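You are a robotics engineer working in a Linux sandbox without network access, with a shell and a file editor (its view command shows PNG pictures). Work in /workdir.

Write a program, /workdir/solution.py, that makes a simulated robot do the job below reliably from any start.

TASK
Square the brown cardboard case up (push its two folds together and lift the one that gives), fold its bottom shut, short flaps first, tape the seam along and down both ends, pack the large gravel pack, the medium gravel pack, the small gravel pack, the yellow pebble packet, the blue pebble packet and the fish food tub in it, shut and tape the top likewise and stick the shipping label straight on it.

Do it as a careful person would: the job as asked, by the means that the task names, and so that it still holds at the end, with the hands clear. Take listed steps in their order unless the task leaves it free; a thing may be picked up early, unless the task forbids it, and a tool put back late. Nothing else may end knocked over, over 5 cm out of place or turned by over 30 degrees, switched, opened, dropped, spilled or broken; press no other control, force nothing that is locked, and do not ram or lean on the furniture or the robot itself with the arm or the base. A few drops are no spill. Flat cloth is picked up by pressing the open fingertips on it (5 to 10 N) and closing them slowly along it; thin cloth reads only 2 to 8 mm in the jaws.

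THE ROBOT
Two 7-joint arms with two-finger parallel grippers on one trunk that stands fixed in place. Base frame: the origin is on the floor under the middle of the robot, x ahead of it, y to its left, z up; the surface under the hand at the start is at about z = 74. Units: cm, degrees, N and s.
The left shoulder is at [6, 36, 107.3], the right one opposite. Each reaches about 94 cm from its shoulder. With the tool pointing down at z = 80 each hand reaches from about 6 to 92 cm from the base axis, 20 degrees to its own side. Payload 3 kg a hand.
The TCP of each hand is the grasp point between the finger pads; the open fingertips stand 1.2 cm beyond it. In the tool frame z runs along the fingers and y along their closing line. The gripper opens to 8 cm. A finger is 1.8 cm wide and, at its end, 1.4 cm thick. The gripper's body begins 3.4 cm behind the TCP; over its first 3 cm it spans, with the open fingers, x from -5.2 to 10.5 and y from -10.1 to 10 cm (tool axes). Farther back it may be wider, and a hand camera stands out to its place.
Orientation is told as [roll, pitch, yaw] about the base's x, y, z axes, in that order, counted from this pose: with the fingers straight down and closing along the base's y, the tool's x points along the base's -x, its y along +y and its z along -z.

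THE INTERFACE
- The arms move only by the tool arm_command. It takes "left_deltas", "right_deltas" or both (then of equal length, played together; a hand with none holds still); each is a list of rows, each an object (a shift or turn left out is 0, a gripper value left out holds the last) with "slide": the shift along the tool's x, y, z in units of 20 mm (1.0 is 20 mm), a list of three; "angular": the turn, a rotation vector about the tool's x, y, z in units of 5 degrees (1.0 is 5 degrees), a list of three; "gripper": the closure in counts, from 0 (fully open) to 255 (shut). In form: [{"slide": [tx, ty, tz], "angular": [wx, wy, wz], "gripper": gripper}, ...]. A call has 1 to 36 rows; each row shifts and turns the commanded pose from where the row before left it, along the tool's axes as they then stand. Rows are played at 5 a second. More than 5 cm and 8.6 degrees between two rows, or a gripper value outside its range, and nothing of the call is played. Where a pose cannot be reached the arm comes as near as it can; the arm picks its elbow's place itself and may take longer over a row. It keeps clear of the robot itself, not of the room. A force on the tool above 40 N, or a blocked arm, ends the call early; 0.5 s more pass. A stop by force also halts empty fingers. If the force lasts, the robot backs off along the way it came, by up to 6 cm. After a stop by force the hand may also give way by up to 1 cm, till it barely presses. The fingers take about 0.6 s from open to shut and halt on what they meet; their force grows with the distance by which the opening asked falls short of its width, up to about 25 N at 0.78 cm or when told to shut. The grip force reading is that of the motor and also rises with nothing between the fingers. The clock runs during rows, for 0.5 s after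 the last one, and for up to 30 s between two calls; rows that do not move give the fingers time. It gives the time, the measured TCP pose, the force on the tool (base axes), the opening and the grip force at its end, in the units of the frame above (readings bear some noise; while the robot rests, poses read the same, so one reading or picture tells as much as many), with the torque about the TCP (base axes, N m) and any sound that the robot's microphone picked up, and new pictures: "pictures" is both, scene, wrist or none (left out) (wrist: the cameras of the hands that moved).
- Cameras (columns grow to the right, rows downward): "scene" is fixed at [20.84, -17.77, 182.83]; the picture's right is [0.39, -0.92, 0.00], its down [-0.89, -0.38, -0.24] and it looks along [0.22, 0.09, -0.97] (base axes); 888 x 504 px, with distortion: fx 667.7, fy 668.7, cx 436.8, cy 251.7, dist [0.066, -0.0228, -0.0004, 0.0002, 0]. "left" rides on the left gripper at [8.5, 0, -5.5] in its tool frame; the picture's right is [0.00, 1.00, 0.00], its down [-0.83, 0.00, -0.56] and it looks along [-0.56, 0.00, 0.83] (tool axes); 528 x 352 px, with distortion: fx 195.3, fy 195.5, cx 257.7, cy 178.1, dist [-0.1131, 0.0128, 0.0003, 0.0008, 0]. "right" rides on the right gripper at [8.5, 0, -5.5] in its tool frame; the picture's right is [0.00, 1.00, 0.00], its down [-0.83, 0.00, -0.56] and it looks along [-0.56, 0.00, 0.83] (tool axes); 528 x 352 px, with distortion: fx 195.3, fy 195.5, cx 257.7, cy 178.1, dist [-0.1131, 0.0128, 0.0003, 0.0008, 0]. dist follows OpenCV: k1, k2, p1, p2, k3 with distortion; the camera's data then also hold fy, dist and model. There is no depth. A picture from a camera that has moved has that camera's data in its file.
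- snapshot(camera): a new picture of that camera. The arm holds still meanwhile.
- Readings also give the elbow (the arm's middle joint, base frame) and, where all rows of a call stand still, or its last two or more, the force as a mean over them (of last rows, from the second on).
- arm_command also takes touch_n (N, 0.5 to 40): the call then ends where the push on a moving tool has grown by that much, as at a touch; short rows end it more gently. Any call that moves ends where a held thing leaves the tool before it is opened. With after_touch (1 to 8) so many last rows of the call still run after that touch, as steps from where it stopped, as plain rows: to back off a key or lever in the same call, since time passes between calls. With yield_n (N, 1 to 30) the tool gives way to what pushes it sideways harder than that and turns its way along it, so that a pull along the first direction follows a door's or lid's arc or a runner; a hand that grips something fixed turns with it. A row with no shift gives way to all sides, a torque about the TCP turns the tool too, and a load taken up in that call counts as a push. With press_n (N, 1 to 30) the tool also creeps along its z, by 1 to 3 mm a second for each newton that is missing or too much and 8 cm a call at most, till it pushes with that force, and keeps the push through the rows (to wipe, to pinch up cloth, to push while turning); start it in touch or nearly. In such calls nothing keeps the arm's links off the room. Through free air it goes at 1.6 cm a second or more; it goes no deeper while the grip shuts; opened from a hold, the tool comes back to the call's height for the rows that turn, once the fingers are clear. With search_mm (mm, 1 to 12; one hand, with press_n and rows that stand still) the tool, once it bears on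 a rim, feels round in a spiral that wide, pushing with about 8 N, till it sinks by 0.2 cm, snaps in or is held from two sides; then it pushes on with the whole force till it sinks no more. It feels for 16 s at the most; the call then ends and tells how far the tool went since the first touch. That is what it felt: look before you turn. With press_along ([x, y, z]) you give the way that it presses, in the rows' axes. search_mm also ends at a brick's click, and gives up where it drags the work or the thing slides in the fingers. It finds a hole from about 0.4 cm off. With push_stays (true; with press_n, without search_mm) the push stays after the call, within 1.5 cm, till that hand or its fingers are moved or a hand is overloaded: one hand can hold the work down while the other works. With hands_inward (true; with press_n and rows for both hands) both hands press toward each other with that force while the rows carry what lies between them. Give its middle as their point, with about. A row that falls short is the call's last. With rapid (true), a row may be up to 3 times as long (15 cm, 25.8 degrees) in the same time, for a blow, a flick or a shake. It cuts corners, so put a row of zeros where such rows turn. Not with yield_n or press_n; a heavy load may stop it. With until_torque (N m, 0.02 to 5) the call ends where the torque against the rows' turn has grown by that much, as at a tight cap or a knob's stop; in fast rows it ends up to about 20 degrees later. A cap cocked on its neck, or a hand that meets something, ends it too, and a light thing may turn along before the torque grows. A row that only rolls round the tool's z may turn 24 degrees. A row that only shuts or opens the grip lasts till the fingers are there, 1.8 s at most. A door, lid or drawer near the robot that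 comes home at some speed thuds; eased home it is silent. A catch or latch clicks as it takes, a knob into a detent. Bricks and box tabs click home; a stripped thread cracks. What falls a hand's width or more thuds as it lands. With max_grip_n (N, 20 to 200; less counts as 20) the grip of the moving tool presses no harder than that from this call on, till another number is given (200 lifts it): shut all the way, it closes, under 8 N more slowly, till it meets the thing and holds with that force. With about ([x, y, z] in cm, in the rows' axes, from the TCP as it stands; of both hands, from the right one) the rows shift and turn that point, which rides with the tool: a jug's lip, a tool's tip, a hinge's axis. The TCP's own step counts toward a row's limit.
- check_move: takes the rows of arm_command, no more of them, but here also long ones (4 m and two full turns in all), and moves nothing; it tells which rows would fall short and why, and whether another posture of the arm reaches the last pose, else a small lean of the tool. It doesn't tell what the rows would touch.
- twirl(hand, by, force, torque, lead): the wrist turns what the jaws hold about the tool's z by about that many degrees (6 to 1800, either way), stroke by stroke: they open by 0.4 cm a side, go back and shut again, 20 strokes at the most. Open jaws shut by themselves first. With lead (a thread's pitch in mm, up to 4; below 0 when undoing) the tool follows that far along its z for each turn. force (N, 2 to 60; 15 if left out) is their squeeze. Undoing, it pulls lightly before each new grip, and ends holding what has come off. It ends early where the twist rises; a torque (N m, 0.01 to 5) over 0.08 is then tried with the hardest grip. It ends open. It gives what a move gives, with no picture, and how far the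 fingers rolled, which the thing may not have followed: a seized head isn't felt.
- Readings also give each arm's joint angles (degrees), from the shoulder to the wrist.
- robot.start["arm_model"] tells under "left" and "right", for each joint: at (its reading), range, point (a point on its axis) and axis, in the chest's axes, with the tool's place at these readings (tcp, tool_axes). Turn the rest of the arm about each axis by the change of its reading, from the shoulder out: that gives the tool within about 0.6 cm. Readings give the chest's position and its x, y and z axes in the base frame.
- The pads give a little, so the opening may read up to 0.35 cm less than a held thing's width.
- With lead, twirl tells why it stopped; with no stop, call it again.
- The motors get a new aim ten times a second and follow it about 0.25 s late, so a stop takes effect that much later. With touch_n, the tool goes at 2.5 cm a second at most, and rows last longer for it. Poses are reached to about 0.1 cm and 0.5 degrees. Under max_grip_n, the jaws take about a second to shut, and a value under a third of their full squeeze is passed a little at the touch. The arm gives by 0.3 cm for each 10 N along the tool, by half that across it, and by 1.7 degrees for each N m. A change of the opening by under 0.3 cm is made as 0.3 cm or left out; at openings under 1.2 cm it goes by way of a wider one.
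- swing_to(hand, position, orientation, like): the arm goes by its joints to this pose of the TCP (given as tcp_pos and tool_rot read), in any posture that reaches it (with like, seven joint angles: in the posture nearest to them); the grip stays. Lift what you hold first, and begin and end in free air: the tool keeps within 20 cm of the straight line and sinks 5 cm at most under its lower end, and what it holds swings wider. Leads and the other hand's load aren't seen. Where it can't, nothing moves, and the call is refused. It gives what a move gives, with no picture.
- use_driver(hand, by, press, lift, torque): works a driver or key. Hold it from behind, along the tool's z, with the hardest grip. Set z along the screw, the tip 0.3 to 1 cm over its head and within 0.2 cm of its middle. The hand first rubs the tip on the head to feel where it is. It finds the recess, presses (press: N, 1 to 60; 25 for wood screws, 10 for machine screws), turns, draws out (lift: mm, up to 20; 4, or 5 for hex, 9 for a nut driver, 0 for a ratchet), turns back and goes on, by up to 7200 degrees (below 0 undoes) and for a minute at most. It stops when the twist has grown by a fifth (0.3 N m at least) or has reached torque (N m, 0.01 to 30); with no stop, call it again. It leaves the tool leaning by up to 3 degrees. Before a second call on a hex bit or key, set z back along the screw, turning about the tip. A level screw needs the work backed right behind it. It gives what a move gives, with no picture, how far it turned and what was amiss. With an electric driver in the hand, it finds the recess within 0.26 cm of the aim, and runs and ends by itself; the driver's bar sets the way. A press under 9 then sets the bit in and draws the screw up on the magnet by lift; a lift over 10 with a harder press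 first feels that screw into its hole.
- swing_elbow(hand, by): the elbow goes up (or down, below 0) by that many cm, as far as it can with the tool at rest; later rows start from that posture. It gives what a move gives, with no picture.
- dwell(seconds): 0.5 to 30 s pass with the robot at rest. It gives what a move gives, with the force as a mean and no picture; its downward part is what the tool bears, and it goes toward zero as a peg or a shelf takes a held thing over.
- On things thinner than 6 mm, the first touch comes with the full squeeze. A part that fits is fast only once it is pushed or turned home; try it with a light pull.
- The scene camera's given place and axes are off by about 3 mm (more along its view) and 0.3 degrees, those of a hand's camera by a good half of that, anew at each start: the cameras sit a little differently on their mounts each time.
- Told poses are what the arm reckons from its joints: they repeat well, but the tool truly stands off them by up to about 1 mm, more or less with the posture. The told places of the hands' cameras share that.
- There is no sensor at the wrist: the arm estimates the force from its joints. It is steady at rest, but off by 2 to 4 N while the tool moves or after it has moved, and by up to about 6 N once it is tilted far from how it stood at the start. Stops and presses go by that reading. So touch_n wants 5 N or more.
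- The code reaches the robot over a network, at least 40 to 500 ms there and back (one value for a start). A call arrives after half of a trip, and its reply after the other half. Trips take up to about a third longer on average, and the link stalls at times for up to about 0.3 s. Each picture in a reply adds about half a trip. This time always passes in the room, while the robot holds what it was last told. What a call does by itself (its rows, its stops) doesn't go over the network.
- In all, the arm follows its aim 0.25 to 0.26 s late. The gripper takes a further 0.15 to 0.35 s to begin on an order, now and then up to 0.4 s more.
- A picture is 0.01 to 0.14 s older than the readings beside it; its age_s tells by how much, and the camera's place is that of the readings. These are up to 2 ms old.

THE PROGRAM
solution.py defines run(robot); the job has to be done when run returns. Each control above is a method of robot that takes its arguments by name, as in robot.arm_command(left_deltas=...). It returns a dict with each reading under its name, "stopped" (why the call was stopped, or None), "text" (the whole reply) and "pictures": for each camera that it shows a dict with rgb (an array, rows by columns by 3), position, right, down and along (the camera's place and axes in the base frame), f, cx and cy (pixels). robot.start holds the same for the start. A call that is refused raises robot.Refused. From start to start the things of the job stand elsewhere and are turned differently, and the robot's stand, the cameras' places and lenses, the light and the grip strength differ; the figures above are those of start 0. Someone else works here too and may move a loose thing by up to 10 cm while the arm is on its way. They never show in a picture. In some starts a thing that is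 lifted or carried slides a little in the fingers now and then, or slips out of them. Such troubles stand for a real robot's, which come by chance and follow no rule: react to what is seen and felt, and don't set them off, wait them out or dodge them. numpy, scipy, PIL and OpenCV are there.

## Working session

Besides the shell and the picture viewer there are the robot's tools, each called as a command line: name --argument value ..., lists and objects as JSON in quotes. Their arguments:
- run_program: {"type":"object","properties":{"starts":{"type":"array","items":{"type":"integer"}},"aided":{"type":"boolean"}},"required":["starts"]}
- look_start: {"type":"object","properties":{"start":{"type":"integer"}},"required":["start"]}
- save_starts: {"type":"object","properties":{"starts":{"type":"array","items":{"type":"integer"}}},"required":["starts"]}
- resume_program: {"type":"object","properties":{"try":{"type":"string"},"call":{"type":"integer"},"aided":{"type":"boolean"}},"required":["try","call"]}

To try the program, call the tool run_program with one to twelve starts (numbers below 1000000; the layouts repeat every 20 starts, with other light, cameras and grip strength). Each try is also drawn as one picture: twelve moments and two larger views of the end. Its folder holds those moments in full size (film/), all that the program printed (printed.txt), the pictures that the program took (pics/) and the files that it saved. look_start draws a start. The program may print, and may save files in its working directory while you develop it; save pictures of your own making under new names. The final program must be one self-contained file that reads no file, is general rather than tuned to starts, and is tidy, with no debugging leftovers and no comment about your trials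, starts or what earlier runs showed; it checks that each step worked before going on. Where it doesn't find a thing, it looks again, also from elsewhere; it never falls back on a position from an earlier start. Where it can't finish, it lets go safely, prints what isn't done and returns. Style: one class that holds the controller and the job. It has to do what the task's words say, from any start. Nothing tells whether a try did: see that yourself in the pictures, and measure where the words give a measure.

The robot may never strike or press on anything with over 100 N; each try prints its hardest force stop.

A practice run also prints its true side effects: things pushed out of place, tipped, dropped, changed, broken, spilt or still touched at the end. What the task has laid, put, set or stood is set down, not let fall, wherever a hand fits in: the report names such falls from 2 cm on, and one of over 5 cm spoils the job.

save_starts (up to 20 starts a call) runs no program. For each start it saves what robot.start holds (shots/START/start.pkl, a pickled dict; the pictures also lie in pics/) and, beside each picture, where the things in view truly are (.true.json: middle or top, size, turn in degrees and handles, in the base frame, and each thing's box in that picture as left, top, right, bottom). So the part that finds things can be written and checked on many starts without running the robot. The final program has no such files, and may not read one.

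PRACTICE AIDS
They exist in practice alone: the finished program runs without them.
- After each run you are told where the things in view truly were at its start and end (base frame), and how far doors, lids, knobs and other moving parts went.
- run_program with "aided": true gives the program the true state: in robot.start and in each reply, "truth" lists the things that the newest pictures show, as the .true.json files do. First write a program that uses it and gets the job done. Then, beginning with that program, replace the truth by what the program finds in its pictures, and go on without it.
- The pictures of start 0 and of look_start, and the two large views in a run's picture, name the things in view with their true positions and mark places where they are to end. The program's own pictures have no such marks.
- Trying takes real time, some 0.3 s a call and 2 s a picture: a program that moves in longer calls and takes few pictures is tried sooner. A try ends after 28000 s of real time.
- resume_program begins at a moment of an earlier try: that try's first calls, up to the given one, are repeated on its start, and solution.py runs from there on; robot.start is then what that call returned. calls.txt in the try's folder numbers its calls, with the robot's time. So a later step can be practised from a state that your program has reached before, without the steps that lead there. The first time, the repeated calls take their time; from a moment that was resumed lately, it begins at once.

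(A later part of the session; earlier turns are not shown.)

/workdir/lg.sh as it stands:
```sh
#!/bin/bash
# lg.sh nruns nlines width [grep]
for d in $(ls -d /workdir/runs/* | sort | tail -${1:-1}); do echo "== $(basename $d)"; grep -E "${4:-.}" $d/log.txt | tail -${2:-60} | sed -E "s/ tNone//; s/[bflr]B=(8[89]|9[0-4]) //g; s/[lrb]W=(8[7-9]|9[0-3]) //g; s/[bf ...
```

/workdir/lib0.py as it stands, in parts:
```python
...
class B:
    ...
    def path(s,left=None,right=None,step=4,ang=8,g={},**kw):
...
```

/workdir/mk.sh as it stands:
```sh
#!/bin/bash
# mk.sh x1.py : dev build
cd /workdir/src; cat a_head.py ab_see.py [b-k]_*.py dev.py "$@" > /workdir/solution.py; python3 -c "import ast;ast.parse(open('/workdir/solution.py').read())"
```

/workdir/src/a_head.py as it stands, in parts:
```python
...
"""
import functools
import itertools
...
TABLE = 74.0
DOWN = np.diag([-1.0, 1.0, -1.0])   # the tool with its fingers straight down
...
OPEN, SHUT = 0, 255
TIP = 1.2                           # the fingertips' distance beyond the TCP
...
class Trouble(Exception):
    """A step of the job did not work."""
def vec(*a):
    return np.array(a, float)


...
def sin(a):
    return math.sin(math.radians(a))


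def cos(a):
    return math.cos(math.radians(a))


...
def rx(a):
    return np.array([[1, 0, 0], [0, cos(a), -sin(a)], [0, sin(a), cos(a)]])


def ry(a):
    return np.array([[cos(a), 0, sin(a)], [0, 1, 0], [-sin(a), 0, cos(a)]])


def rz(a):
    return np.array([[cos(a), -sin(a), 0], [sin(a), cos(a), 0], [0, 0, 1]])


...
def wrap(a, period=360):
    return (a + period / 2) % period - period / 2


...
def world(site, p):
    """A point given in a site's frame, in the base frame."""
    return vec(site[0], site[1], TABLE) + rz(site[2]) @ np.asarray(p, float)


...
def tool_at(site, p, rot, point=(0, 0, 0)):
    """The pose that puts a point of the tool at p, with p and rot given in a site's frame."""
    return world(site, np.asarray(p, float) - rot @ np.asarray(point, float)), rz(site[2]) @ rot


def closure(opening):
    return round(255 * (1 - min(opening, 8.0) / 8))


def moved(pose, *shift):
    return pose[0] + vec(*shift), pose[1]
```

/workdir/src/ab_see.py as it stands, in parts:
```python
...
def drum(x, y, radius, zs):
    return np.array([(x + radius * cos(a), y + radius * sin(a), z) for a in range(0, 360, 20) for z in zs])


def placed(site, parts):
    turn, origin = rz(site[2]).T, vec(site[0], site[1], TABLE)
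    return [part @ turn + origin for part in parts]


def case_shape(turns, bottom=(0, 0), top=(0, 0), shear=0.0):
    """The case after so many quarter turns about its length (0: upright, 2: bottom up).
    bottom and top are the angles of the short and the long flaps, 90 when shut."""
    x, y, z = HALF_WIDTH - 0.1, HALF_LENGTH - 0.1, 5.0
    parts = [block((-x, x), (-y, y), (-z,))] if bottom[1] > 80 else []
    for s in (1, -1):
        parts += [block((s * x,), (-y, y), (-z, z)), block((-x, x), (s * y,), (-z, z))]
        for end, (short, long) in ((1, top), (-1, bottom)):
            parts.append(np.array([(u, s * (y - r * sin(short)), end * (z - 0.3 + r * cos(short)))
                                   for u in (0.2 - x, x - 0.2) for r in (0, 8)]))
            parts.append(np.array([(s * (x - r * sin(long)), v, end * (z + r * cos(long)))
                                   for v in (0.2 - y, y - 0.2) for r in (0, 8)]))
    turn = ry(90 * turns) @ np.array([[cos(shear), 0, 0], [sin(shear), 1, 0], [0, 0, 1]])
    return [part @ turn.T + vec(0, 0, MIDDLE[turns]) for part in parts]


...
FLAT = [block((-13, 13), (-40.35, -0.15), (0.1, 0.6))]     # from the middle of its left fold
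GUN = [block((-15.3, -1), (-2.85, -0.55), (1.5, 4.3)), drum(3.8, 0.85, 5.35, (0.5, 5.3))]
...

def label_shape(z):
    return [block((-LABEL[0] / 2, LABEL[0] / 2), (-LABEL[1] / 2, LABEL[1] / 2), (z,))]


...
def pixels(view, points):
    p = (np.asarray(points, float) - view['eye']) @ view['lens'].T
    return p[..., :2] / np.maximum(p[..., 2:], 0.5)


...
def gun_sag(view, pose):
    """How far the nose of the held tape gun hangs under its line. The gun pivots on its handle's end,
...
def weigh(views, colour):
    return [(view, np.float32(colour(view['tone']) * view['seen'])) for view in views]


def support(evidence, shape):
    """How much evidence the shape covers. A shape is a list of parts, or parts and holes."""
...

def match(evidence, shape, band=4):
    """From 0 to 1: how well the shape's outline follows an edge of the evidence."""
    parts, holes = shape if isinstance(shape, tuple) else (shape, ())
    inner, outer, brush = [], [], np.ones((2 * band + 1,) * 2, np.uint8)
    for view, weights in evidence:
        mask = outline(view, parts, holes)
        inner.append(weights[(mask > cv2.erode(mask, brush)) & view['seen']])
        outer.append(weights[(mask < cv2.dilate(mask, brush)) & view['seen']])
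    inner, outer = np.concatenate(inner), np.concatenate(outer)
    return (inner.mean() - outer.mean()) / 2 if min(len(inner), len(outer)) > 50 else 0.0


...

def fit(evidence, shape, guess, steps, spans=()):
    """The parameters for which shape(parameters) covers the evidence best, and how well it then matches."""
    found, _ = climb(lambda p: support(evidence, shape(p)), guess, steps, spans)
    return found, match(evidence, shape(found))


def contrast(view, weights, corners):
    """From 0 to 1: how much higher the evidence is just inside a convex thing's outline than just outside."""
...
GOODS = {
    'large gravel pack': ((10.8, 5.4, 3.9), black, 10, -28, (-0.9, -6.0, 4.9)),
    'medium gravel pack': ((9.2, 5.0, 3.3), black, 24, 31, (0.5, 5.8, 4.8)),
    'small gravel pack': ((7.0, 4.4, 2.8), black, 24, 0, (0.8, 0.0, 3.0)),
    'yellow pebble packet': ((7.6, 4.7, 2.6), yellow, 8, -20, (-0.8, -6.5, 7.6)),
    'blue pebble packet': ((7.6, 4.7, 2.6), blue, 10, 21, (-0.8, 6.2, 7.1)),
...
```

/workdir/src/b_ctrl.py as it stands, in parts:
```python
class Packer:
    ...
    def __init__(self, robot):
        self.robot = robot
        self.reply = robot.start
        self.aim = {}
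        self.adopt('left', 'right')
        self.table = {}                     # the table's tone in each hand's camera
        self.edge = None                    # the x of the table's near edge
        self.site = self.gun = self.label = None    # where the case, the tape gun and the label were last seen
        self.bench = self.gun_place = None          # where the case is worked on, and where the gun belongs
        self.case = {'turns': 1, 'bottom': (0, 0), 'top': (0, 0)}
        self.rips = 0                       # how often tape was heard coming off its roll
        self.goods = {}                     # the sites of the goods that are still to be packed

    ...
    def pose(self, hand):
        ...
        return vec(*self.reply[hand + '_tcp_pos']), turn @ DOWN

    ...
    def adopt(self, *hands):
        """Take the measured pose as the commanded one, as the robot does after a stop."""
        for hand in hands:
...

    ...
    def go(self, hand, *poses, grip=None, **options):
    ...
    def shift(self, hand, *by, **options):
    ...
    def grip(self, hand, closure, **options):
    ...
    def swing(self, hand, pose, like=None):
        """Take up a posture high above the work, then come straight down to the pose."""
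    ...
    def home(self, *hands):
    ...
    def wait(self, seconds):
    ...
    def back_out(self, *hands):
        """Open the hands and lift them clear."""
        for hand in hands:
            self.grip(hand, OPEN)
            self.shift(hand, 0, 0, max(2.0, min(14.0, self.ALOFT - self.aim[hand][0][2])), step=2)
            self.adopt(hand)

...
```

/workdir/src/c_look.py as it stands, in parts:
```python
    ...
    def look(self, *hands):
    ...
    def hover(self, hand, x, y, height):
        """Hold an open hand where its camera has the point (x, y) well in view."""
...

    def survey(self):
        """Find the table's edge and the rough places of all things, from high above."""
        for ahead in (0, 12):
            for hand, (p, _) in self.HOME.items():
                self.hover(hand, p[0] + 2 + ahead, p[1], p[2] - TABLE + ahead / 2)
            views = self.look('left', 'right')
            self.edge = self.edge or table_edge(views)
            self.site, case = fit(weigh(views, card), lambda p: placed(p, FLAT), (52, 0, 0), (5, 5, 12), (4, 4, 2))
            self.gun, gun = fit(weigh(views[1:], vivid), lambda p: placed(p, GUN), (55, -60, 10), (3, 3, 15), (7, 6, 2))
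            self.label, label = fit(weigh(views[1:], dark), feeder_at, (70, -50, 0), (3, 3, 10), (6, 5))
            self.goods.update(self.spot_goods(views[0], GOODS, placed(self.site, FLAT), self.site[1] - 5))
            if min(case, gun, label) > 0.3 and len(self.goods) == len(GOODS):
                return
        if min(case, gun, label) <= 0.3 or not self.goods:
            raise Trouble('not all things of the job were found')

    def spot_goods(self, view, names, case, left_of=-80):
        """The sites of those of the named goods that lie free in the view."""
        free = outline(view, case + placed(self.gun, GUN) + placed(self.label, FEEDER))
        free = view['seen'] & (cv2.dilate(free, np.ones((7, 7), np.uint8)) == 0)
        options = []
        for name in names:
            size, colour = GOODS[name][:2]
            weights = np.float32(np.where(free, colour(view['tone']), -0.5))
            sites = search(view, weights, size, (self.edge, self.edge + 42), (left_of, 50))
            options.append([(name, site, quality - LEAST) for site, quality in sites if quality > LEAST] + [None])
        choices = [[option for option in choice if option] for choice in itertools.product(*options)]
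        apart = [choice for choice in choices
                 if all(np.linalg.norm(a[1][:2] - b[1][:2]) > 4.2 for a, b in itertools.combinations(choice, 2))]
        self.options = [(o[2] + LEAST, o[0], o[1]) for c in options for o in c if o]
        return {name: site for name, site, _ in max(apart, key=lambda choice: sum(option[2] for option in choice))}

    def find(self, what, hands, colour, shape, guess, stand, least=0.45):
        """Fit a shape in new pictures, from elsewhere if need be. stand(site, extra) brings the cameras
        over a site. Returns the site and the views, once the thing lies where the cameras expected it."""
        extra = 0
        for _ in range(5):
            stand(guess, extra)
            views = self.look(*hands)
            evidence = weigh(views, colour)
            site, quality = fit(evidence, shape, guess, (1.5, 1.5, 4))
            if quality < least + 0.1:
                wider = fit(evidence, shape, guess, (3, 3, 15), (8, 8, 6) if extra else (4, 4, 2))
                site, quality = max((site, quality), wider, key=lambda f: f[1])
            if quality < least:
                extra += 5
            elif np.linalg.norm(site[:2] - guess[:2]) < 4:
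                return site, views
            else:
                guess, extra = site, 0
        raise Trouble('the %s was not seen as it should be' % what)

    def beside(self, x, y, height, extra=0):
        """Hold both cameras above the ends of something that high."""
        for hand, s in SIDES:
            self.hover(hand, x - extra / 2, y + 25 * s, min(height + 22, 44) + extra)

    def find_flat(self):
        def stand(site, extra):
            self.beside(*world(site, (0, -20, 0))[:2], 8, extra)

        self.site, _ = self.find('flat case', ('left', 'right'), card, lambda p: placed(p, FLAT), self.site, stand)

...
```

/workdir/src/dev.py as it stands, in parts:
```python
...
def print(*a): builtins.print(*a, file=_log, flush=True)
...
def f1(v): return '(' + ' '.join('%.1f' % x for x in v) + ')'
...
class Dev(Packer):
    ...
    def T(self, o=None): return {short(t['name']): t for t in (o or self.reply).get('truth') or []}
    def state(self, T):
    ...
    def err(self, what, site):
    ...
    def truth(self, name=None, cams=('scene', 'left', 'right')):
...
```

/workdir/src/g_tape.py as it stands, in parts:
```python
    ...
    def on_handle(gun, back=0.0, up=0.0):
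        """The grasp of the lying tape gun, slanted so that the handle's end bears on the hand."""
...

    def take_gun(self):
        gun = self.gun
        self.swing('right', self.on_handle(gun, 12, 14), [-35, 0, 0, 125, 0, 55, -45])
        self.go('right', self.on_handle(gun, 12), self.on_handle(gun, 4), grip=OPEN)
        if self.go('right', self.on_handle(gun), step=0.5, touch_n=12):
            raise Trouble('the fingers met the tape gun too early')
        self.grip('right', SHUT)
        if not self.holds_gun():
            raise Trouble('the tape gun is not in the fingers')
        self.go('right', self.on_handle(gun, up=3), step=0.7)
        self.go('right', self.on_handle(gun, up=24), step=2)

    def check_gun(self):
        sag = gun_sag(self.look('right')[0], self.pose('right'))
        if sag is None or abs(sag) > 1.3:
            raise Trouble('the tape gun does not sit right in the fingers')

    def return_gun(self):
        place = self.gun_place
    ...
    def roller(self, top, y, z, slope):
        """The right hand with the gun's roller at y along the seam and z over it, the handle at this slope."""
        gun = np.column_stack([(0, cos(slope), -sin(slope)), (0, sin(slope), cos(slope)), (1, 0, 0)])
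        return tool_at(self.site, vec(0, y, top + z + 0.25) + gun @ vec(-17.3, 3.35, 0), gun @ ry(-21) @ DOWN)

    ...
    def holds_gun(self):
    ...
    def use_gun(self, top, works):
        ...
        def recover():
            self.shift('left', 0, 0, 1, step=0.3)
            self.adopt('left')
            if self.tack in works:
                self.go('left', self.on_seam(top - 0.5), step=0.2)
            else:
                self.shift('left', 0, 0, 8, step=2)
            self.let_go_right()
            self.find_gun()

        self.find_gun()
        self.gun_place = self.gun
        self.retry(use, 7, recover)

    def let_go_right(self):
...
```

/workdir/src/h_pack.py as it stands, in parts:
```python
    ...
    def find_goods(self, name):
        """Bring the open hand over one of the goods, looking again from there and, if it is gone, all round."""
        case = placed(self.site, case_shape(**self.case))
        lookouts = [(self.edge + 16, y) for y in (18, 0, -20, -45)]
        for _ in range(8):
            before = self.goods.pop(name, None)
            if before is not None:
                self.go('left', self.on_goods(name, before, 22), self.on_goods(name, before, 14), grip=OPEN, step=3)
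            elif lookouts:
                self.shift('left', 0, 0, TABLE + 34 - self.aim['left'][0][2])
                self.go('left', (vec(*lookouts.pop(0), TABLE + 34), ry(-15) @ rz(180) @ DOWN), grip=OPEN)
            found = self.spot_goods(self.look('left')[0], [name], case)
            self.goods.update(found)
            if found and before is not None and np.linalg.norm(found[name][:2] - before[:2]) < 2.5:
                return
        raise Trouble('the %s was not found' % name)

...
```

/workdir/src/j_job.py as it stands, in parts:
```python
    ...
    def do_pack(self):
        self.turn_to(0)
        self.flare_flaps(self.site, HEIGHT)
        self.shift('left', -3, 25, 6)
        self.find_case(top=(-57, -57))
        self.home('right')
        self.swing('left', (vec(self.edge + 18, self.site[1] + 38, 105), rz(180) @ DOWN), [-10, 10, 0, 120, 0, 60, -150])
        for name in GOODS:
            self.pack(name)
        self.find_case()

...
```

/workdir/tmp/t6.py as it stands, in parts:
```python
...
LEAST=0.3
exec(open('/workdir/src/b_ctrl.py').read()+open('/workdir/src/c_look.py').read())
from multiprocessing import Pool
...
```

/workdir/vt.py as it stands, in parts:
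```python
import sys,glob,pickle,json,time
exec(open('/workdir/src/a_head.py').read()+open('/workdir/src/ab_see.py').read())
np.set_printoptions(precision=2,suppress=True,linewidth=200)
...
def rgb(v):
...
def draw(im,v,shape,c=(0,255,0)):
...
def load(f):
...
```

View /workdir/tmp/a.png

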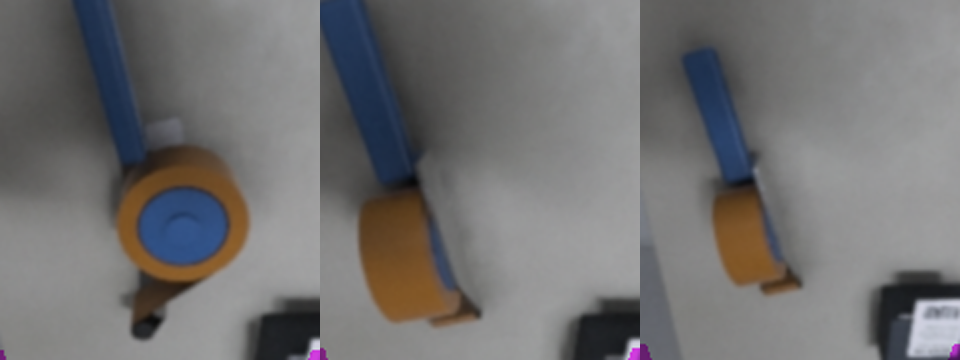

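```bash
cd /workdir; python3 - <<'E'
p='src/ab_see.py'; s=open(p).read()
s=s.replace('''def label_shape(z):''','''def gun_shape(roll):
    """The tape gun as it should lie (0), on its other side (180) or on one of its edges (90, -90)."""
    pitch, height = {90: (-6.6, 4.6), -90: (-20, 4.8)}.get(roll, (0, 2.9))
    parts = GUN + [drum(14.1, -5.05, 1.2, (0.5, 5.3))] * (abs(roll) == 90)
    return [(part - vec(0, 0, 2.9)) @ (ry(pitch) @ rx(roll)).T + vec(0, 0, height) for part in parts]


def label_shape(z):''')
s=s.replace('''def fit(evidence, shape, guess, steps, spans=()):''','''def fit(evidence, shape, guess, steps, spans=(), band=4):''').replace("return found, match(evidence, shape(found))\n\n\ndef contrast","return found, match(evidence, shape(found), band)\n\n\ndef contrast")
s=s.replace("def match(evidence, shape, band=4):","def match(evidence, shape, band):")
s=s.replace("def case_shape(turns, bottom=(0, 0), top=(0, 0), shear=0.0):","def case_shape(turns, bottom, top, shear=0.0):")
open(p,'w').write(s)

p='src/c_look.py'; s=open(p).read()
s=s.replace("[(name, site, quality - LEAST) for site, quality in sites if quality > LEAST]","[(name, site, quality - 0.35) for site, quality in sites if quality > 0.35]")
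s=s.replace("        self.options = [(o[2] + LEAST, o[0], o[1]) for c in options for o in c if o]\n","")
a=s.index('    def find('); b=s.index('    def beside(')
s=s[:a]+'''    def find(self, what, hands, colour, shapes, guess, stand, least=0.45, band=4):
        """Fit one of several shapes in new pictures, from elsewhere if need be. stand(site, extra) brings the
        cameras over a site. Returns the site, the shape's name and the views, once the thing lies where the
        cameras expected it."""
        def best(steps, spans=()):
            fits = [(*fit(evidence, shape, guess, steps[:len(guess)], spans, band), name) for name, shape in shapes.items()]
            return max(fits, key=lambda f: f[1])

        extra = 0
        for _ in range(6):
            stand(guess, extra)
            views = self.look(*hands)
            evidence = weigh(views, colour)
            found = best((1.5, 1.5, 4, 4))
            if found[1] < least + 0.1:
                found = max(found, best((3, 3, 15, 4), (8, 8, 12) if extra else (4, 4, 2)), key=lambda f: f[1])
            site, quality, name = found
            if quality < least:
                extra += 5
            elif np.linalg.norm(site[:2] - guess[:2]) < 4:
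                return site, name, views
            else:
                guess, extra = site, 0
            if extra > 10:
                break
        raise Trouble('the %s was not seen as it should be' % what)

'''+s[b:]
a=s.index("        self.site, _ = self.find('flat case'")
s=s[:a]+'''        self.site = self.find('flat case', ('left', 'right'), card, {0: lambda p: placed(p, FLAT)}, self.site, stand)[0]

    def find_case(self, **state):
        """Find the case, which should now be in this state."""
        self.case.update(state)

        def stand(site, extra):
            self.beside(site[0], site[1], max(part[:, 2].max() for part in case_shape(**self.case)), extra)

        shapes = {0: lambda p: placed(p, case_shape(**self.case, shear=p[3]))}
        found, _, views = self.find('case', ('left', 'right'), card, shapes, vec(*self.site, 0), stand, 0.48, 9)
        self.site, self.shear = found[:3], found[3]
        return views

    def find_gun(self):
        """Find the tape gun. Returns how far it is rolled from the side on which it should lie."""
        def stand(site, extra):
            self.hover('right', site[0] - 3 - extra / 2, site[1], 28 + extra)

        shapes = {roll: functools.partial(placed, parts=gun_shape(roll)) for roll in (0, 180, 90, -90)}
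        self.gun, roll, _ = self.find('tape gun', ('right',), vivid, shapes, vec(*self.gun), stand)
        return roll

    def find_label(self):
        def stand(site, extra):
            self.hover('right', site[0] - 3 - extra / 2, site[1], 26 + extra)

        self.label = self.find('label', ('right',), dark, {0: feeder_at}, self.label, stand, 0.3)[0]
'''
open(p,'w').write(s)

p='src/b_ctrl.py'; s=open(p).read()
s=s.replace('''            self.shift(hand, 0, 0, max(2.0, min(14.0, self.ALOFT - self.aim[hand][0][2])), step=2)
            self.adopt(hand)''','''            with contextlib.suppress(Trouble):
                self.shift(hand, 0, 0, max(2.0, min(14.0, self.ALOFT - self.aim[hand][0][2])), step=2)
            self.adopt(hand)''')
s=s.replace("        self.rips = 0 ","        self.shear = 0.0                    # how far the case's walls are out of square\n        self.sag = 0.0                      # how far the held tape gun's nose is out of line\n        self.rips = 0 ")
open(p,'w').write(s)
p='src/a_head.py'; s=open(p).read(); s=s.replace("import functools","import contextlib\nimport functools"); open(p,'w').write(s)

p='src/g_tape.py'; s=open(p).read()
s=s.replace('''    def take_gun(self):
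''','''    def topple_gun(self, roll):
        """Push the tape gun from its edge over onto the side on which it should lie."""
        def tips(across, z=9):
            return world(self.gun, (3.8, across * sin(roll), z + TIP)), DOWN

        self.swing('right', tips(-6, 16))
        self.go('right', tips(-6), grip=SHUT, step=2)
        self.go('right', tips(3), step=0.7)
        self.go('right', tips(3, 20), step=2)

    def flip_gun(self):
        """Lift the upturned tape gun by the end of its handle until it hangs, and lay it down on its right side."""
        def hand(site, side, rise, lean, lift=0.0):
            return tool_at(site, (15 - 28 * cos(rise), 1.7 * side, 2.9 + 27 * sin(rise) + lift), ry(lean) @ rz(180 * (side > 0) * turned) @ DOWN)

        gun, place = self.gun, self.gun_place
        turned = abs(wrap(gun[2] - place[2])) < 100
        self.swing('right', hand(gun, 1, 0, 0, 12), [-35, 0, 0, 125, 0, 55, 120 if turned else -45])
        self.go('right', hand(gun, 1, 0, 0, 4), grip=closure(6))
        self.go('right', hand(gun, 1, 0, 0), step=0.5, touch_n=12)
        self.grip('right', SHUT)
        if not self.holds_gun():
            raise Trouble('the tape gun is not in the fingers')
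        self.go('right', *[hand(gun, 1, a, 0) for a in range(10, 91, 10)], hand(gun, 1, 90, 0, 6), step=2)
        self.go('right', hand(place, -1, 70, 30, 8), step=2, turn=6)
        self.go('right', *[hand(place, -1, a, a / 2 - 5) for a in range(70, 9, -10)], step=1.5)
        self.go('right', hand(place, -1, 0, 0, -0.3), step=0.5, touch_n=10)
        self.grip('right', closure(5))
        self.go('right', hand(place, -1, 0, 0, 14), step=2)
        self.gun = place

    def ready_gun(self):
        """Find the tape gun and see to it that it lies on its right side."""
        for _ in range(4):
            roll = self.find_gun()
            if roll == 0:
                return
            if roll == 180:
                self.flip_gun()
            else:
                self.topple_gun(roll)
        raise Trouble('the tape gun does not lie on its side')

    def take_gun(self):
''')
s=s.replace('''        sag = gun_sag(self.look('right')[0], self.pose('right'))
        if sag is None or abs(sag) > 1.3:
            raise Trouble('the tape gun does not sit right in the fingers')
''','''        sag = gun_sag(self.look('right')[0], self.pose('right'))
        if sag is None or abs(sag) > 1.3:
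            raise Trouble('the tape gun does not sit right in the fingers')
        self.sag = sag
''')
s=s.replace("gun @ vec(-17.3, 3.35, 0), gun @ ry(-21) @ DOWN)","gun @ vec(-17.3, 3.35, self.sag - 0.7), gun @ ry(-21) @ DOWN)")
s=s.replace('''            self.let_go_right()
            self.find_gun()

        self.find_gun()
        self.gun_place = self.gun
''','''            self.let_go_right()
            self.ready_gun()

        self.ready_gun()
''')
s=s.replace('''            if roll == 0:
                return
''','''            if roll == 0:
                self.gun_place = self.gun_place or tuple(self.gun)
                return
''')
open(p,'w').write(s)

p='src/h_pack.py'; s=open(p).read()
s=s.replace("for y in (18, 0, -20, -45)]","for y in (18, 0, -16)]")
s=s.replace("found = self.spot_goods(self.look('left')[0], [name], case)\n            self.goods.update(found)\n            if found and before","found = self.spot_goods(self.look('left')[0], rest, case)\n            self.goods.update(found)\n            if name in found and before")
s=s.replace("        lookouts = [","        rest = list(GOODS)[list(GOODS).index(name):]\n        lookouts = [")
s=s.replace("""                self.go('left', (vec(*lookouts.pop(0), TABLE + 34), ry(-15) @ rz(180) @ DOWN), grip=OPEN)
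""","""                self.go('left', (vec(*lookouts.pop(0), TABLE + 34), ry(-15) @ rz(180) @ DOWN), grip=OPEN)
            else:
                break
""")
open(p,'w').write(s)
p='src/j_job.py'; s=open(p).read()
s=s.replace("self.home('right')\n        self.swing('left', (vec(self.edge","self.swing('right', moved(self.HOME['right'], -4, -14, 0))\n        self.swing('left', (vec(self.edge")
open(p,'w').write(s)
p='src/dev.py'; s=open(p).read()
a=s.index('    def find(self'); b=s.index('    def survey(')
s=s[:a]+'''    def find(self, what, hands, colour, shapes, guess, stand, least=0.45, band=4):
        site, name, views = super().find(what, hands, colour, shapes, guess, stand, least, band)
        print('c%d %s%s %s err%s q%.2f' % (self.robot.n, what, f1(site), name or '', self.err(what, site[:3]), match(weigh(views, colour), shapes[name](site), band)), self.state(self.seenT) if what == 'case' else '')
        return site, name, views
'''+s[b:]
open(p,'w').write(s)
E
cat > src/x14.py <<'E'
def main(b):
    import random; rnd = random.Random(1)
    b.survey(); b.ready_gun(); b.show = ('gun',)
    for k in range(10):
        try:
            gun = b.gun
            b.swing('right', b.on_handle(gun, 12, 14), [-35, 0, 0, 125, 0, 55, -45])
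            b.go('right', b.on_handle(gun, 12), b.on_handle(gun, 4), grip=OPEN)
            b.go('right', b.on_handle(gun), step=0.5, touch_n=12); b.grip('right', SHUT)
            b.go('right', b.on_handle(gun, up=3), step=0.7)
            h = rnd.uniform(10, 30)
            b.go('right', b.on_handle(b.gun_place, up=h), step=2); b.grip('right', OPEN); b.back_out('right'); b.wait(1)
            t = b.T(b.robot.snapshot(camera='right')).get('gun')
            print('c%d drop %.0f' % (b.robot.n, h), t and (f1(vec(*t['centre']) - (*b.gun_place[:2], 74)), t['yaw'], t['tilt']))
            b.gun = b.gun_place; b.ready_gun()
        except Trouble as e:
            print('T', e); b.truth('t%d' % k); b.back_out('right'); b.ready_gun()
E
./mk.sh x14.py
```

```text
(no output)
```

run_program --starts '[2,6]' --aided true

```text
start 2: the program ran to its end; ended at 337 s after 202 calls; force stops 0; side effects: tape gun was dropped, not set down; picture: runs/078_start2/film.png
truly, at the start (base frame, cm): brown cardboard case middle [45.2, -9.9, 74.1], turned -75.0 degrees; large gravel pack middle [57.7, 32.0, 76.3], turned 89.0 degrees; brown cardboard case inside top [40.9, -11.1, 82.3], turned -75.0 degrees; medium gravel pack middle [49.4, 31.9, 76.0], turned 92.0 degrees; small gravel pack middle [41.1, 31.7, 75.8], turned 95.0 degrees; yellow pebble packet middle [58.0, 21.3, 75.7], turned 93.0 degrees; blue pebble packet middle [49.7, 21.2, 75.7], turned 88.0 degrees; fish food tub middle [41.4, 21.0, 76.3], turned 91.0 degrees; shipping label middle [71.5, -45.0, 81.5], turned -90.0 degrees; order tray middle [49.5, 27.4, 74.6], turned 91.0 degrees; brown cardboard case back top flap middle [58.1, -23.0, 75.0], turned to 0.0 degrees (shut 90.0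, open 0.0); brown cardboard case left top flap middle [52.5, -3.8, 74.8], turned to 0.0 degrees (shut 90.0, open 0.0); brown cardboard case right top flap middle [58.8, -27.0, 74.4], turned to -0.0 degrees (shut 90.0, open 0.0); brown cardboard case front top flap middle [53.9, -7.6, 74.1], turned to 0.0 degrees (shut 90.0, open 0.0); brown cardboard case left wall middle [44.1, -6.1, 74.8], turned to 2.0 degrees (shut 90.0, open 0.0); brown cardboard case back wall middle [49.4, -25.4, 75.0], turned to 178.0 degrees (shut 90.0, open 0.0)
truly, at the end (base frame, cm): large gravel pack middle [57.7, 32.0, 76.3], turned 89.0 degrees; brown cardboard case inside top [40.9, -11.1, 82.3], turned -75.0 degrees; medium gravel pack middle [49.4, 31.9, 76.0], turned 92.0 degrees; small gravel pack middle [41.1, 31.7, 75.8], turned 95.0 degrees; yellow pebble packet middle [58.0, 21.3, 75.7], turned 93.0 degrees; blue pebble packet middle [49.7, 21.2, 75.7], turned 88.0 degrees; fish food tub middle [41.4, 21.0, 76.3], turned 91.0 degrees; shipping label middle [71.5, -45.0, 81.5], turned -90.0 degrees; blue tape gun middle [61.3, -59.5, 76.9], turned 14.0 degrees; label feeder middle [75.0, -45.0, 77.7], turned -90.0 degrees; brown cardboard case right wall middle [50.4, -29.3, 74.4], turned to 2.0 degrees (shut 90.0, open 0.0); brown cardboard case right bottom flap middle [42.0, -31.5, 74.4], turned to -0.0 degrees (shut 90.0, open 0.0); brown cardboard case right top flap middle [58.8, -27.0, 74.4], turned to -0.0 degrees (shut 90.0, open 0.0); brown cardboard case back wall middle [49.4, -25.4, 75.0], turned to 178.0 degrees (shut 90.0, open 0.0); brown cardboard case back bottom flap middle [40.6, -27.7, 75.0], turned to 0.0 degrees (shut 90.0, open 0.0); brown cardboard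 case back top flap middle [58.1, -23.0, 75.0], turned to 0.0 degrees (shut 90.0, open 0.0)
truly, parts that move: brown cardboard case back top flap turns from 90 (shut) to 0 (open) degrees: 0 at the start, 0 to 0 on the way, 0 at the end; brown cardboard case left top flap turns from 90 (shut) to 0 (open) degrees: 0 at the start, 0 to 0 on the way, 0 at the end; brown cardboard case right top flap turns from 90 (shut) to 0 (open) degrees: -0 at the start, -0 to -0 on the way, -0 at the end; brown cardboard case front top flap turns from 90 (shut) to 0 (open) degrees: 0 at the start, 0 to 0 on the way, 0 at the end; brown cardboard case left wall turns from 90 (shut) to 0 (open) degrees: 2 at the start, 2 to 2 on the way, 2 at the end; brown cardboard case back wall turns from 90 (shut) to 0 (open) degrees: 178 at the start, 178 to 178 on the way, 178 at the end; brown cardboard case right wall turns from 90 (shut) to 0 (open) degrees: 2 at the start, 2 to 2 on the way, 2 at the end; brown cardboard case right bottom flap turns from 90 (shut) to 0 (open) degrees: -0 at the start, -0 to -0 on the way, -0 at the end

start 6: the program ran to its end; ended at 241 s after 186 calls; force stops 0; side effects: tape gun was dropped, not set down; picture: runs/078_start6/film.png
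truly, at the start (base frame, cm): brown cardboard case middle [64.0, -10.0, 74.1], turned -90.0 degrees; large gravel pack middle [63.3, 14.9, 76.3], turned 2.0 degrees; brown cardboard case inside top [59.5, -10.0, 82.3], turned -90.0 degrees; medium gravel pack middle [62.7, 23.2, 76.0], turned 5.0 degrees; small gravel pack middle [62.0, 31.4, 75.8], turned 8.0 degrees; yellow pebble packet middle [52.6, 14.1, 75.7], turned 6.0 degrees; blue pebble packet middle [52.0, 22.3, 75.7], turned 1.0 degrees; fish food tub middle [51.4, 30.6, 76.3], turned 4.0 degrees; shipping label middle [81.5, -45.0, 81.5], turned -90.0 degrees; brown cardboard case back bottom flap middle [55.0, -26.0, 75.0], turned to 0.0 degrees (shut 90.0, open 0.0); brown cardboard case back wall middle [64.0, -26.0, 75.0], turned to 178.0 degrees (shut 90.0, open 0.0); brown cardboard case front bottom flap middle [55.0, -10.0, 74.1], turned to 0.0 degrees (shut 90.0, open 0.0); order tray middle [58.2, 22.8, 74.6], turned 4.0 degrees; brown cardboard case back top flap middle [73.1, -26.0, 75.0], turned to 0.0 degrees (shut 90.0, open 0.0); brown cardboard case left bottom flap middle [55.3, -6.0, 74.8], turned to 0.0 degrees (shut 90.0, open 0.0); brown cardboard case left wall middle [64.0, -6.0, 74.8], turned to 2.0 degrees (shut 90.0, open 0.0)
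truly, at the end (base frame, cm): large gravel pack middle [63.3, 14.9, 76.3], turned 2.0 degrees; brown cardboard case inside top [58.9, -9.9, 82.3], turned -87.0 degrees; medium gravel pack middle [62.7, 23.2, 76.0], turned 5.0 degrees; small gravel pack middle [62.0, 31.4, 75.8], turned 8.0 degrees; yellow pebble packet middle [52.6, 14.1, 75.7], turned 6.0 degrees; blue pebble packet middle [52.0, 22.3, 75.7], turned 1.0 degrees; fish food tub middle [51.4, 30.6, 76.3], turned 4.0 degrees; shipping label middle [81.5, -45.0, 81.5], turned -90.0 degrees; blue tape gun middle [76.7, -52.8, 76.9], turned 120.0 degrees; label feeder middle [85.0, -45.0, 77.7], turned -90.0 degrees; brown cardboard case right wall middle [64.3, -29.7, 74.4], turned to 2.0 degrees (shut 90.0, open 0.0); brown cardboard case back top flap middle [73.2, -25.2, 75.0], turned to 0.4 degrees (shut 90.0, open 0.0); brown cardboard case back wall middle [64.1, -25.6, 75.0], turned to 178.0 degrees (shut 90.0, open 0.0); brown cardboard case right bottom flap middle [55.7, -30.1, 74.4], turned to 0.1 degrees (shut 90.0, open 0.0); brown cardboard case back bottom flap middle [55.1, -26.1, 75.0], turned to 0.0 degrees (shut 90.0, open 0.0)
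truly, parts that move: brown cardboard case back bottom flap turns from 90 (shut) to 0 (open) degrees: 0 at the start, 0 to 0 on the way, 0 at the end; brown cardboard case back wall turns from 90 (shut) to 0 (open) degrees: 178 at the start, 178 to 178 on the way, 178 at the end; brown cardboard case front bottom flap turns from 90 (shut) to 0 (open) degrees: 0 at the start, 0 to 0 on the way, 0 at the end; brown cardboard case back top flap turns from 90 (shut) to 0 (open) degrees: 0 at the start, 0 to 0.4 on the way, 0.4 at the end; brown cardboard case left bottom flap turns from 90 (shut) to 0 (open) degrees: 0 at the start, 0 to 0 on the way, 0 at the end; brown cardboard case left wall turns from 90 (shut) to 0 (open) degrees: 2 at the start, 2 to 2 on the way, 2 at the end; brown cardboard case front top flap turns from 90 (shut) to 0 (open) degrees: 0 at the start, 0 to 0 on the way, 0 at the end; brown cardboard case right bottom flap turns from 90 (shut) to 0 (open) degrees: -0 at the start, -0 to 0.1 on the way, 0.1 at the end
```

```bash
cd /workdir; ./lg.sh 2 45 170
```

```text
== 078_start2
survey edge 34.2 (33.8) flat (-0.0 0.1 0.2) gun (nan nan nan) label (-0.4 -0.0 2.9) (-0.0 0.2 1.0) (-0.0 0.1 0.3) (0.0 0.1 0.4) (-0.0 0.0 -2.1) (0.0 0.0 -0.8) (0.2 0.1 -4
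c11 tape gun(58.9 -58.5 -0.5)  err(0.4 0.3 0.5) q0.59 
c24 drop 13 ('(3.9 -0.6 2.9)', 22.0, 0)
c32 tape gun(63.1 -58.9 21.3)  err(0.3 0.2 -0.7) q0.58 
c45 drop 27 ('(4.4 -7.0 2.9)', -14.0, 0)
c52 tape gun(63.7 -65.4 -13.7)  err(0.4 0.1 0.3) q0.59 
c65 drop 25 ('(3.4 -0.6 2.9)', 18.0, 0)
c68 tape gun(62.6 -58.9 18.3)  err(0.3 0.2 0.3) q0.59 
c81 drop 15 ('(3.3 -1.1 2.9)', 23.0, 0)
c85 tape gun(62.5 -59.3 22.1)  err(0.3 0.3 -0.9) q0.60 
c98 drop 20 ('(4.2 -0.5 2.9)', 23.0, 0)
c106 tape gun(63.4 -58.7 22.8)  err(0.3 0.3 -0.2) q0.60 
c119 drop 19 ('(3.7 -2.6 2.9)', 6.0, 0)
c127 tape gun(62.9 -60.9 6.1)  err(0.3 0.2 0.1) q0.56 
c140 drop 23 ('(4.4 -2.7 2.9)', 25.0, 0)
c148 tape gun(63.5 -61.0 24.3)  err(0.2 0.2 -0.7) q0.58 
c161 drop 26 ('(3.2 -6.3 2.9)', -8.0, 0)
c168 tape gun(62.5 -64.6 -7.1)  err(0.4 0.2 0.9) q0.58 
c181 drop 12 ('(2.8 -1.1 2.9)', 16.0, 0)
c185 tape gun(62.0 -59.4 16.1)  err(0.3 0.2 0.1) q0.59 
c198 drop 11 ('(2.4 -1.0 2.9)', 14.0, 0)
c202 tape gun(61.6 -59.2 13.8)  err(0.3 0.3 -0.2) q0.57 
== 078_start6
survey edge 43.5 (43.8) flat (-0.0 0.1 0.1) gun (nan nan nan) label (-0.4 -0.4 3.4) (-0.4 -0.1 -0.7) (-0.4 -0.1 1.3) (-0.3 0.0 2.1) (-0.3 -0.1 -1.1) (-0.3 0.0 0.1) (0.1 0
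c11 tape gun(64.2 -57.0 9.4)  err(0.2 -0.0 -0.6) q0.58 
c24 drop 13 ('(5.7 -2.1 2.9)', 24.0, 0)
c32 tape gun(69.9 -59.1 24.2)  err(-0.0 0.0 0.2) q0.61 
c45 drop 27 ('(5.8 -4.7 2.9)', 3.0, 0)
c52 tape gun(70.2 -61.7 2.9)  err(0.2 0.0 -0.1) q0.60 
c65 drop 25 ('(6.5 -3.9 2.9)', -1.0, 0)
c72 tape gun(70.8 -60.9 -1.0)  err(0.1 0.0 -0.0) q0.62 
c85 drop 15 ('(3.9 -0.1 2.9)', 35.0, 0)
c89 tape gun(68.1 -57.0 34.8)  err(0.0 0.1 -0.2) q0.65 
c102 drop 20 ('(4.2 -2.0 2.9)', 30.0, 0)
c110 tape gun(68.4 -59.1 29.6)  err(0.0 -0.1 -0.4) q0.61 
c123 drop 19 ('(5.0 -3.1 2.9)', 26.0, 0)
c131 tape gun(69.3 -60.0 25.5)  err(0.1 0.1 -0.5) q0.62 
c144 drop 23 ('(12.5 4.2 2.9)', 120.0, 0)
c156 tape gun(76.8 -53.0 120.3)  err(0.1 -0.2 0.3) q0.62 
T the right arm could not swing: it found no way there; nothing moved
  truth t7 t=224  gun(76.7 -52.8 76.9) y120 t0
c166 tape gun(76.8 -53.1 120.5)  err(0.1 -0.3 0.5) q0.62 
T the right arm could not swing: it found no way there; nothing moved
  truth t8 t=230  gun(76.7 -52.8 76.9) y120 t0
c176 tape gun(76.8 -53.0 120.2)  err(0.1 -0.2 0.2) q0.60 
T the right arm could not swing: it found no way there; nothing moved
  truth t9 t=237  gun(76.7 -52.8 76.9) y120 t0
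c186 tape gun(76.8 -53.0 120.2)  err(0.1 -0.2 0.2) q0.61 
```

```bash
cd /workdir; python3 - <<'E'
p='src/g_tape.py'; s=open(p).read()
a=s.index('    def flip_gun('); b=s.index('    def take_gun(')
s=s[:a]+'''    def relay_gun(self, roll):
        """Lift the tape gun by the end of its handle until it hangs, and lay it in its place, right side up."""
        def hand(site, roll, rise, lean=0.0, lift=0.0):
            return tool_at(site, (15 - 28 * cos(rise), -1.7 * cos(roll), 2.9 + 27 * sin(rise) + lift),
                           ry(-lean) @ rz(roll) @ DOWN)

        gun, place = self.gun, self.gun_place
        self.swing('right', hand(gun, roll, 0, lift=12))
        self.go('right', hand(gun, roll, 0, lift=4), grip=closure(6))
        self.go('right', hand(gun, roll, 0), step=0.5, touch_n=12)
        self.grip('right', SHUT)
        if not self.holds_gun():
            raise Trouble('the tape gun is not in the fingers')
        self.go('right', *[hand(gun, roll, rise) for rise in (15, 30, 45, 60, 70)], hand(gun, roll, 70, lift=8), step=2)
        self.swing('right', hand(place, 0, 70, 35, 8))
        self.go('right', *[hand(place, 0, rise, rise / 2) for rise in (70, 60, 45, 30, 15, 5)], step=1.5)
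        self.go('right', hand(place, 0, 0, lift=-0.3), step=0.5, touch_n=10)
        self.grip('right', closure(5))
        self.go('right', hand(place, 0, 0, lift=14), step=2)
        self.gun = place

    def ready_gun(self):
        """Find the tape gun and see to it that it lies as it should."""
        for _ in range(4):
            roll = self.find_gun()
            self.gun_place = self.gun_place or tuple(self.gun)
            if abs(roll) == 90:
                self.topple_gun(roll)
            elif roll or abs(wrap(self.gun[2] - self.gun_place[2])) > 45:
                self.relay_gun(roll)
            else:
                return
        raise Trouble('the tape gun does not lie as it should')

'''+s[b:]
open(p,'w').write(s)
E
cat > src/x14.py <<'E'
def main(b):
    b.survey(); b.ready_gun(); b.show = ('gun',)
    for k, (a, yaw) in enumerate([(0, 80), (60, 0), (80, 0), (-70, 0), (95, 0), (-85, 0), (0, -70), (110, 0)]):
        try:
            gun = b.gun
            b.swing('right', b.on_handle(gun, 12, 14), [-35, 0, 0, 125, 0, 55, -45])
            b.go('right', b.on_handle(gun, 12), b.on_handle(gun, 4), grip=OPEN)
            b.go('right', b.on_handle(gun), step=0.5, touch_n=12); b.grip('right', SHUT)
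            b.go('right', b.on_handle(gun, up=3), step=0.7)
            pl = b.gun_place[0] - 4, b.gun_place[1] - 8 * (a >= 0), b.gun_place[2] + yaw
            b.go('right', b.on_handle(gun, up=14), step=2)
            try: b.go('right', tool_at(pl, (-3.2, -1.7, 14 if a else 8), rx(a) @ ry(-21) @ DOWN), step=2)
            except Trouble as e: pass
            b.grip('right', OPEN); p, R = b.aim['right']
            try: b.go('right', (p - 5 * R[:, 2] + (0, 0, 3), R))
            except Trouble: pass
            b.back_out('right'); b.wait(1); b.hover('right', *pl[:2], 30)
            t = b.T(b.robot.snapshot(camera='right')).get('gun')
            print('c%d drop' % b.robot.n, a, yaw, t and (f1(vec(*t['centre']) - (*b.gun_place[:2], 74)), t['yaw'], t['tilt']))
            b.gun = b.gun_place; b.ready_gun()
        except Trouble as e:
            print('T', e); b.truth('t%d' % k); b.back_out('right'); b.ready_gun()
E
./mk.sh x14.py
```

```text
(no output)
```

run_program --starts '[2]' --aided true

```text
start 2: the program ran to its end; ended at 313 s after 176 calls; force stops 0; side effects: none; picture: runs/079_start2/film.png
truly, at the start (base frame, cm): brown cardboard case middle [45.2, -9.9, 74.1], turned -75.0 degrees; large gravel pack middle [57.7, 32.0, 76.3], turned 89.0 degrees; brown cardboard case inside top [40.9, -11.1, 82.3], turned -75.0 degrees; medium gravel pack middle [49.4, 31.9, 76.0], turned 92.0 degrees; small gravel pack middle [41.1, 31.7, 75.8], turned 95.0 degrees; yellow pebble packet middle [58.0, 21.3, 75.7], turned 93.0 degrees; blue pebble packet middle [49.7, 21.2, 75.7], turned 88.0 degrees; fish food tub middle [41.4, 21.0, 76.3], turned 91.0 degrees; shipping label middle [71.5, -45.0, 81.5], turned -90.0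 degrees; order tray middle [49.5, 27.4, 74.6], turned 91.0 degrees; brown cardboard case back top flap middle [58.1, -23.0, 75.0], turned to 0.0 degrees (shut 90.0, open 0.0); brown cardboard case left top flap middle [52.5, -3.8, 74.8], turned to 0.0 degrees (shut 90.0, open 0.0); brown cardboard case right top flap middle [58.8, -27.0, 74.4], turned to -0.0 degrees (shut 90.0, open 0.0); brown cardboard case front top flap middle [53.9, -7.6, 74.1], turned to 0.0 degrees (shut 90.0, open 0.0); brown cardboard case left wall middle [44.1, -6.1, 74.8], turned to 2.0 degrees (shut 90.0, open 0.0); brown cardboard case back wall middle [49.4, -25.4, 75.0], turned to 178.0 degrees (shut 90.0, open 0.0)
truly, at the end (base frame, cm): large gravel pack middle [57.7, 32.0, 76.3], turned 89.0 degrees; brown cardboard case inside top [41.3, -10.6, 82.3], turned -77.0 degrees; medium gravel pack middle [49.4, 31.9, 76.0], turned 92.0 degrees; small gravel pack middle [41.1, 31.7, 75.8], turned 95.0 degrees; yellow pebble packet middle [58.0, 21.3, 75.7], turned 93.0 degrees; blue pebble packet middle [49.7, 21.2, 75.7], turned 88.0 degrees; fish food tub middle [41.4, 21.0, 76.3], turned 91.0 degrees; shipping label middle [71.5, -45.0, 81.5], turned -90.0 degrees; blue tape gun middle [52.0, -41.5, 76.9], turned -18.0 degrees; label feeder middle [75.0, -45.0, 77.7], turned -90.0 degrees
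truly, parts that move: brown cardboard case back top flap turns from 90 (shut) to 0 (open) degrees: 0 at the start, -0.7 to 0 on the way, -0.7 at the end; brown cardboard case left top flap turns from 90 (shut) to 0 (open) degrees: 0 at the start, 0 to 0 on the way, 0 at the end; brown cardboard case right top flap turns from 90 (shut) to 0 (open) degrees: -0 at the start, -0 to 0.2 on the way, 0.2 at the end; brown cardboard case front top flap turns from 90 (shut) to 0 (open) degrees: 0 at the start, 0 to 0 on the way, 0 at the end; brown cardboard case left wall turns from 90 (shut) to 0 (open) degrees: 2 at the start, 2 to 2 on the way, 2 at the end; brown cardboard case back wall turns from 90 (shut) to 0 (open) degrees: 178 at the start, 178 to 178 on the way, 178 at the end; brown cardboard case right wall turns from 90 (shut) to 0 (open) degrees: 2 at the start, 2 to 2 on the way, 2 at the end; brown cardboard case right bottom flap turns from 90 (shut) to 0 (open) degrees: -0 at the start, -0.1 to -0 on the way, -0.1 at the end
```

```bash
cd /workdir; ./lg.sh 1 60 190
```

```text
== 079_start2
survey edge 34.0 (33.8) flat (0.0 0.0 0.3) gun (nan nan nan) label (-0.5 0.0 -1.1) (-0.0 0.2 0.4) (0.0 0.1 0.4) (0.0 0.1 -0.3) (-0.0 0.0 -0.0) (0.0 -0.0 1.4) (0.3 0.1 -50.0) bench (52.8 -21.
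c11 tape gun(58.9 -58.6 -0.4)  err(0.4 0.2 0.6) q0.57 
c29 drop 0 80 ('(-4.4 -6.4 2.9)', 91.0, 0)
c41 tape gun(54.7 -64.9 89.9)  err(0.2 0.1 -1.1) q0.51 
c60 tape gun(60.9 -58.5 -0.3)  err(0.3 0.1 -0.3) q0.61 
c78 drop 60 0 ('(-10.5 -4.1 2.9)', 1.0, 0)
c86 tape gun(48.7 -62.5 0.6)  err(0.3 0.2 -0.4) q0.56 
c104 drop 80 0 ('(-5.7 -5.1 2.9)', -10.0, 0)
c112 tape gun(53.7 -63.5 -9.1)  err(0.5 0.2 0.9) q0.57 
c130 drop -70 0 ('(-2.9 0.6 8.7)', 19.0, 90)
c138 tape gun(60.5 -56.6 -158.1) -90 err(4.5 1.4 2.9) q0.47 
T the tape gun was not seen as it should be
  truth t3 t=283  gun(52.0 -41.5 76.9) y-18 t180
ABORT the tape gun was not seen as it should be ['ready_gun:904', 'find_gun:636']
  truth abort t=308  gun(52.0 -41.5 76.9) y-18 t180
```

```bash
cd /workdir; ls runs/079_start2 | grep gun | tr '\n' ' '; cat > tmp/t11.py <<'E'
import sys; sys.path.insert(0,'/workdir')
from vt import *
ims=[]
for p in sys.argv[1:]:
    v,d=load(p); t=d['truth'].get('gun'); print(p,t and (t['centre'],t['yaw'],t['tilt']))
    ev=weigh([v],vivid); g=(*t['centre'][:2],t['yaw']); R=[]
    for roll in (0,180,90,-90):
        sh=lambda p: placed(p,gun_shape(roll)); s,q=fit(ev,sh,g,(1.5,1.5,6),(3,3,1)); R.append((q,roll,s)); print('  ',roll,s,'%.2f %.0f'%(q,support(ev,sh(s))))
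    q,roll,s=max(R,key=lambda r:r[0])
    c=pixels(v,t['centre']).astype(int); im=np.pad(draw(rgb(v),v,placed(s,gun_shape(roll))),((150,150),(150,150),(0,0)))
    ims.append(cv2.resize(im[c[1]+30:c[1]+270,c[0]+60:c[0]+240],None,fx=1.5,fy=1.5,interpolation=cv2.INTER_CUBIC))
cv2.imwrite('tmp/a.png',np.hstack(ims))
E
python3 tmp/t11.py 079_start2/v11 079_start2/v12 079_start2/v13 079_start2/v15
```

```text
v03_find_gun_right.pkl v04_find_gun_right.pkl v05_find_gun_right.pkl v06_find_gun_right.pkl v07_find_gun_right.pkl v08_find_gun_right.pkl v09_find_gun_right.pkl v10_find_gun_right.pkl v11_find_gun_right.pkl v12_find_gun_right.pkl v13_find_gun_right.pkl v14_find_gun_right.pkl v15_find_gun_right.pkl v16_find_gun_right.pkl v17_find_gun_right.pkl v18_find_gun_right.pkl v19_find_gun_right.pkl 079_start2/v11 ([53.2, -63.7, 76.9], -10.0, 0)
   0 [ 53.52 -63.53  -9.16] 0.58 3328
   180 [ 54.13 -63.29   9.06] 0.28 2102
   90 [ 52.83 -64.61  -7.  ] 0.29 2165
   -90 [ 53.12 -64.57  -6.45] 0.23 1573
079_start2/v12 ([56.0, -58.0, 82.7], 19.0, 90)
   0 [ 63.5  -56.82  16.49] 0.09 69
   180 [ 62.84 -56.83  43.67] 0.13 338
   90 [ 62.25 -56.27  26.85] 0.24 588
   -90 [ 62.46 -55.55  33.33] 0.11 181
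079_start2/v13 ([56.0, -58.0, 82.7], 19.0, 90)
   0 [ 64.16 -56.88  13.09] 0.15 -409
   180 [ 63.81 -56.57  39.83] 0.15 -261
   90 [ 64.11 -55.53  29.09] 0.23 -68
   -90 [ 62.3  -56.49  27.51] 0.21 -317
079_start2/v15 ([52.0, -41.5, 76.9], -18.0, 180)
   0 [ 52.62 -41.59 -34.02] 0.19 -2181
   180 [ 52.55 -41.55 -17.21] 0.25 -1820
   90 [ 50.98 -42.54 -37.42] 0.17 -2456
   -90 [ 50.9  -42.74 -36.11] 0.20 -2460
```

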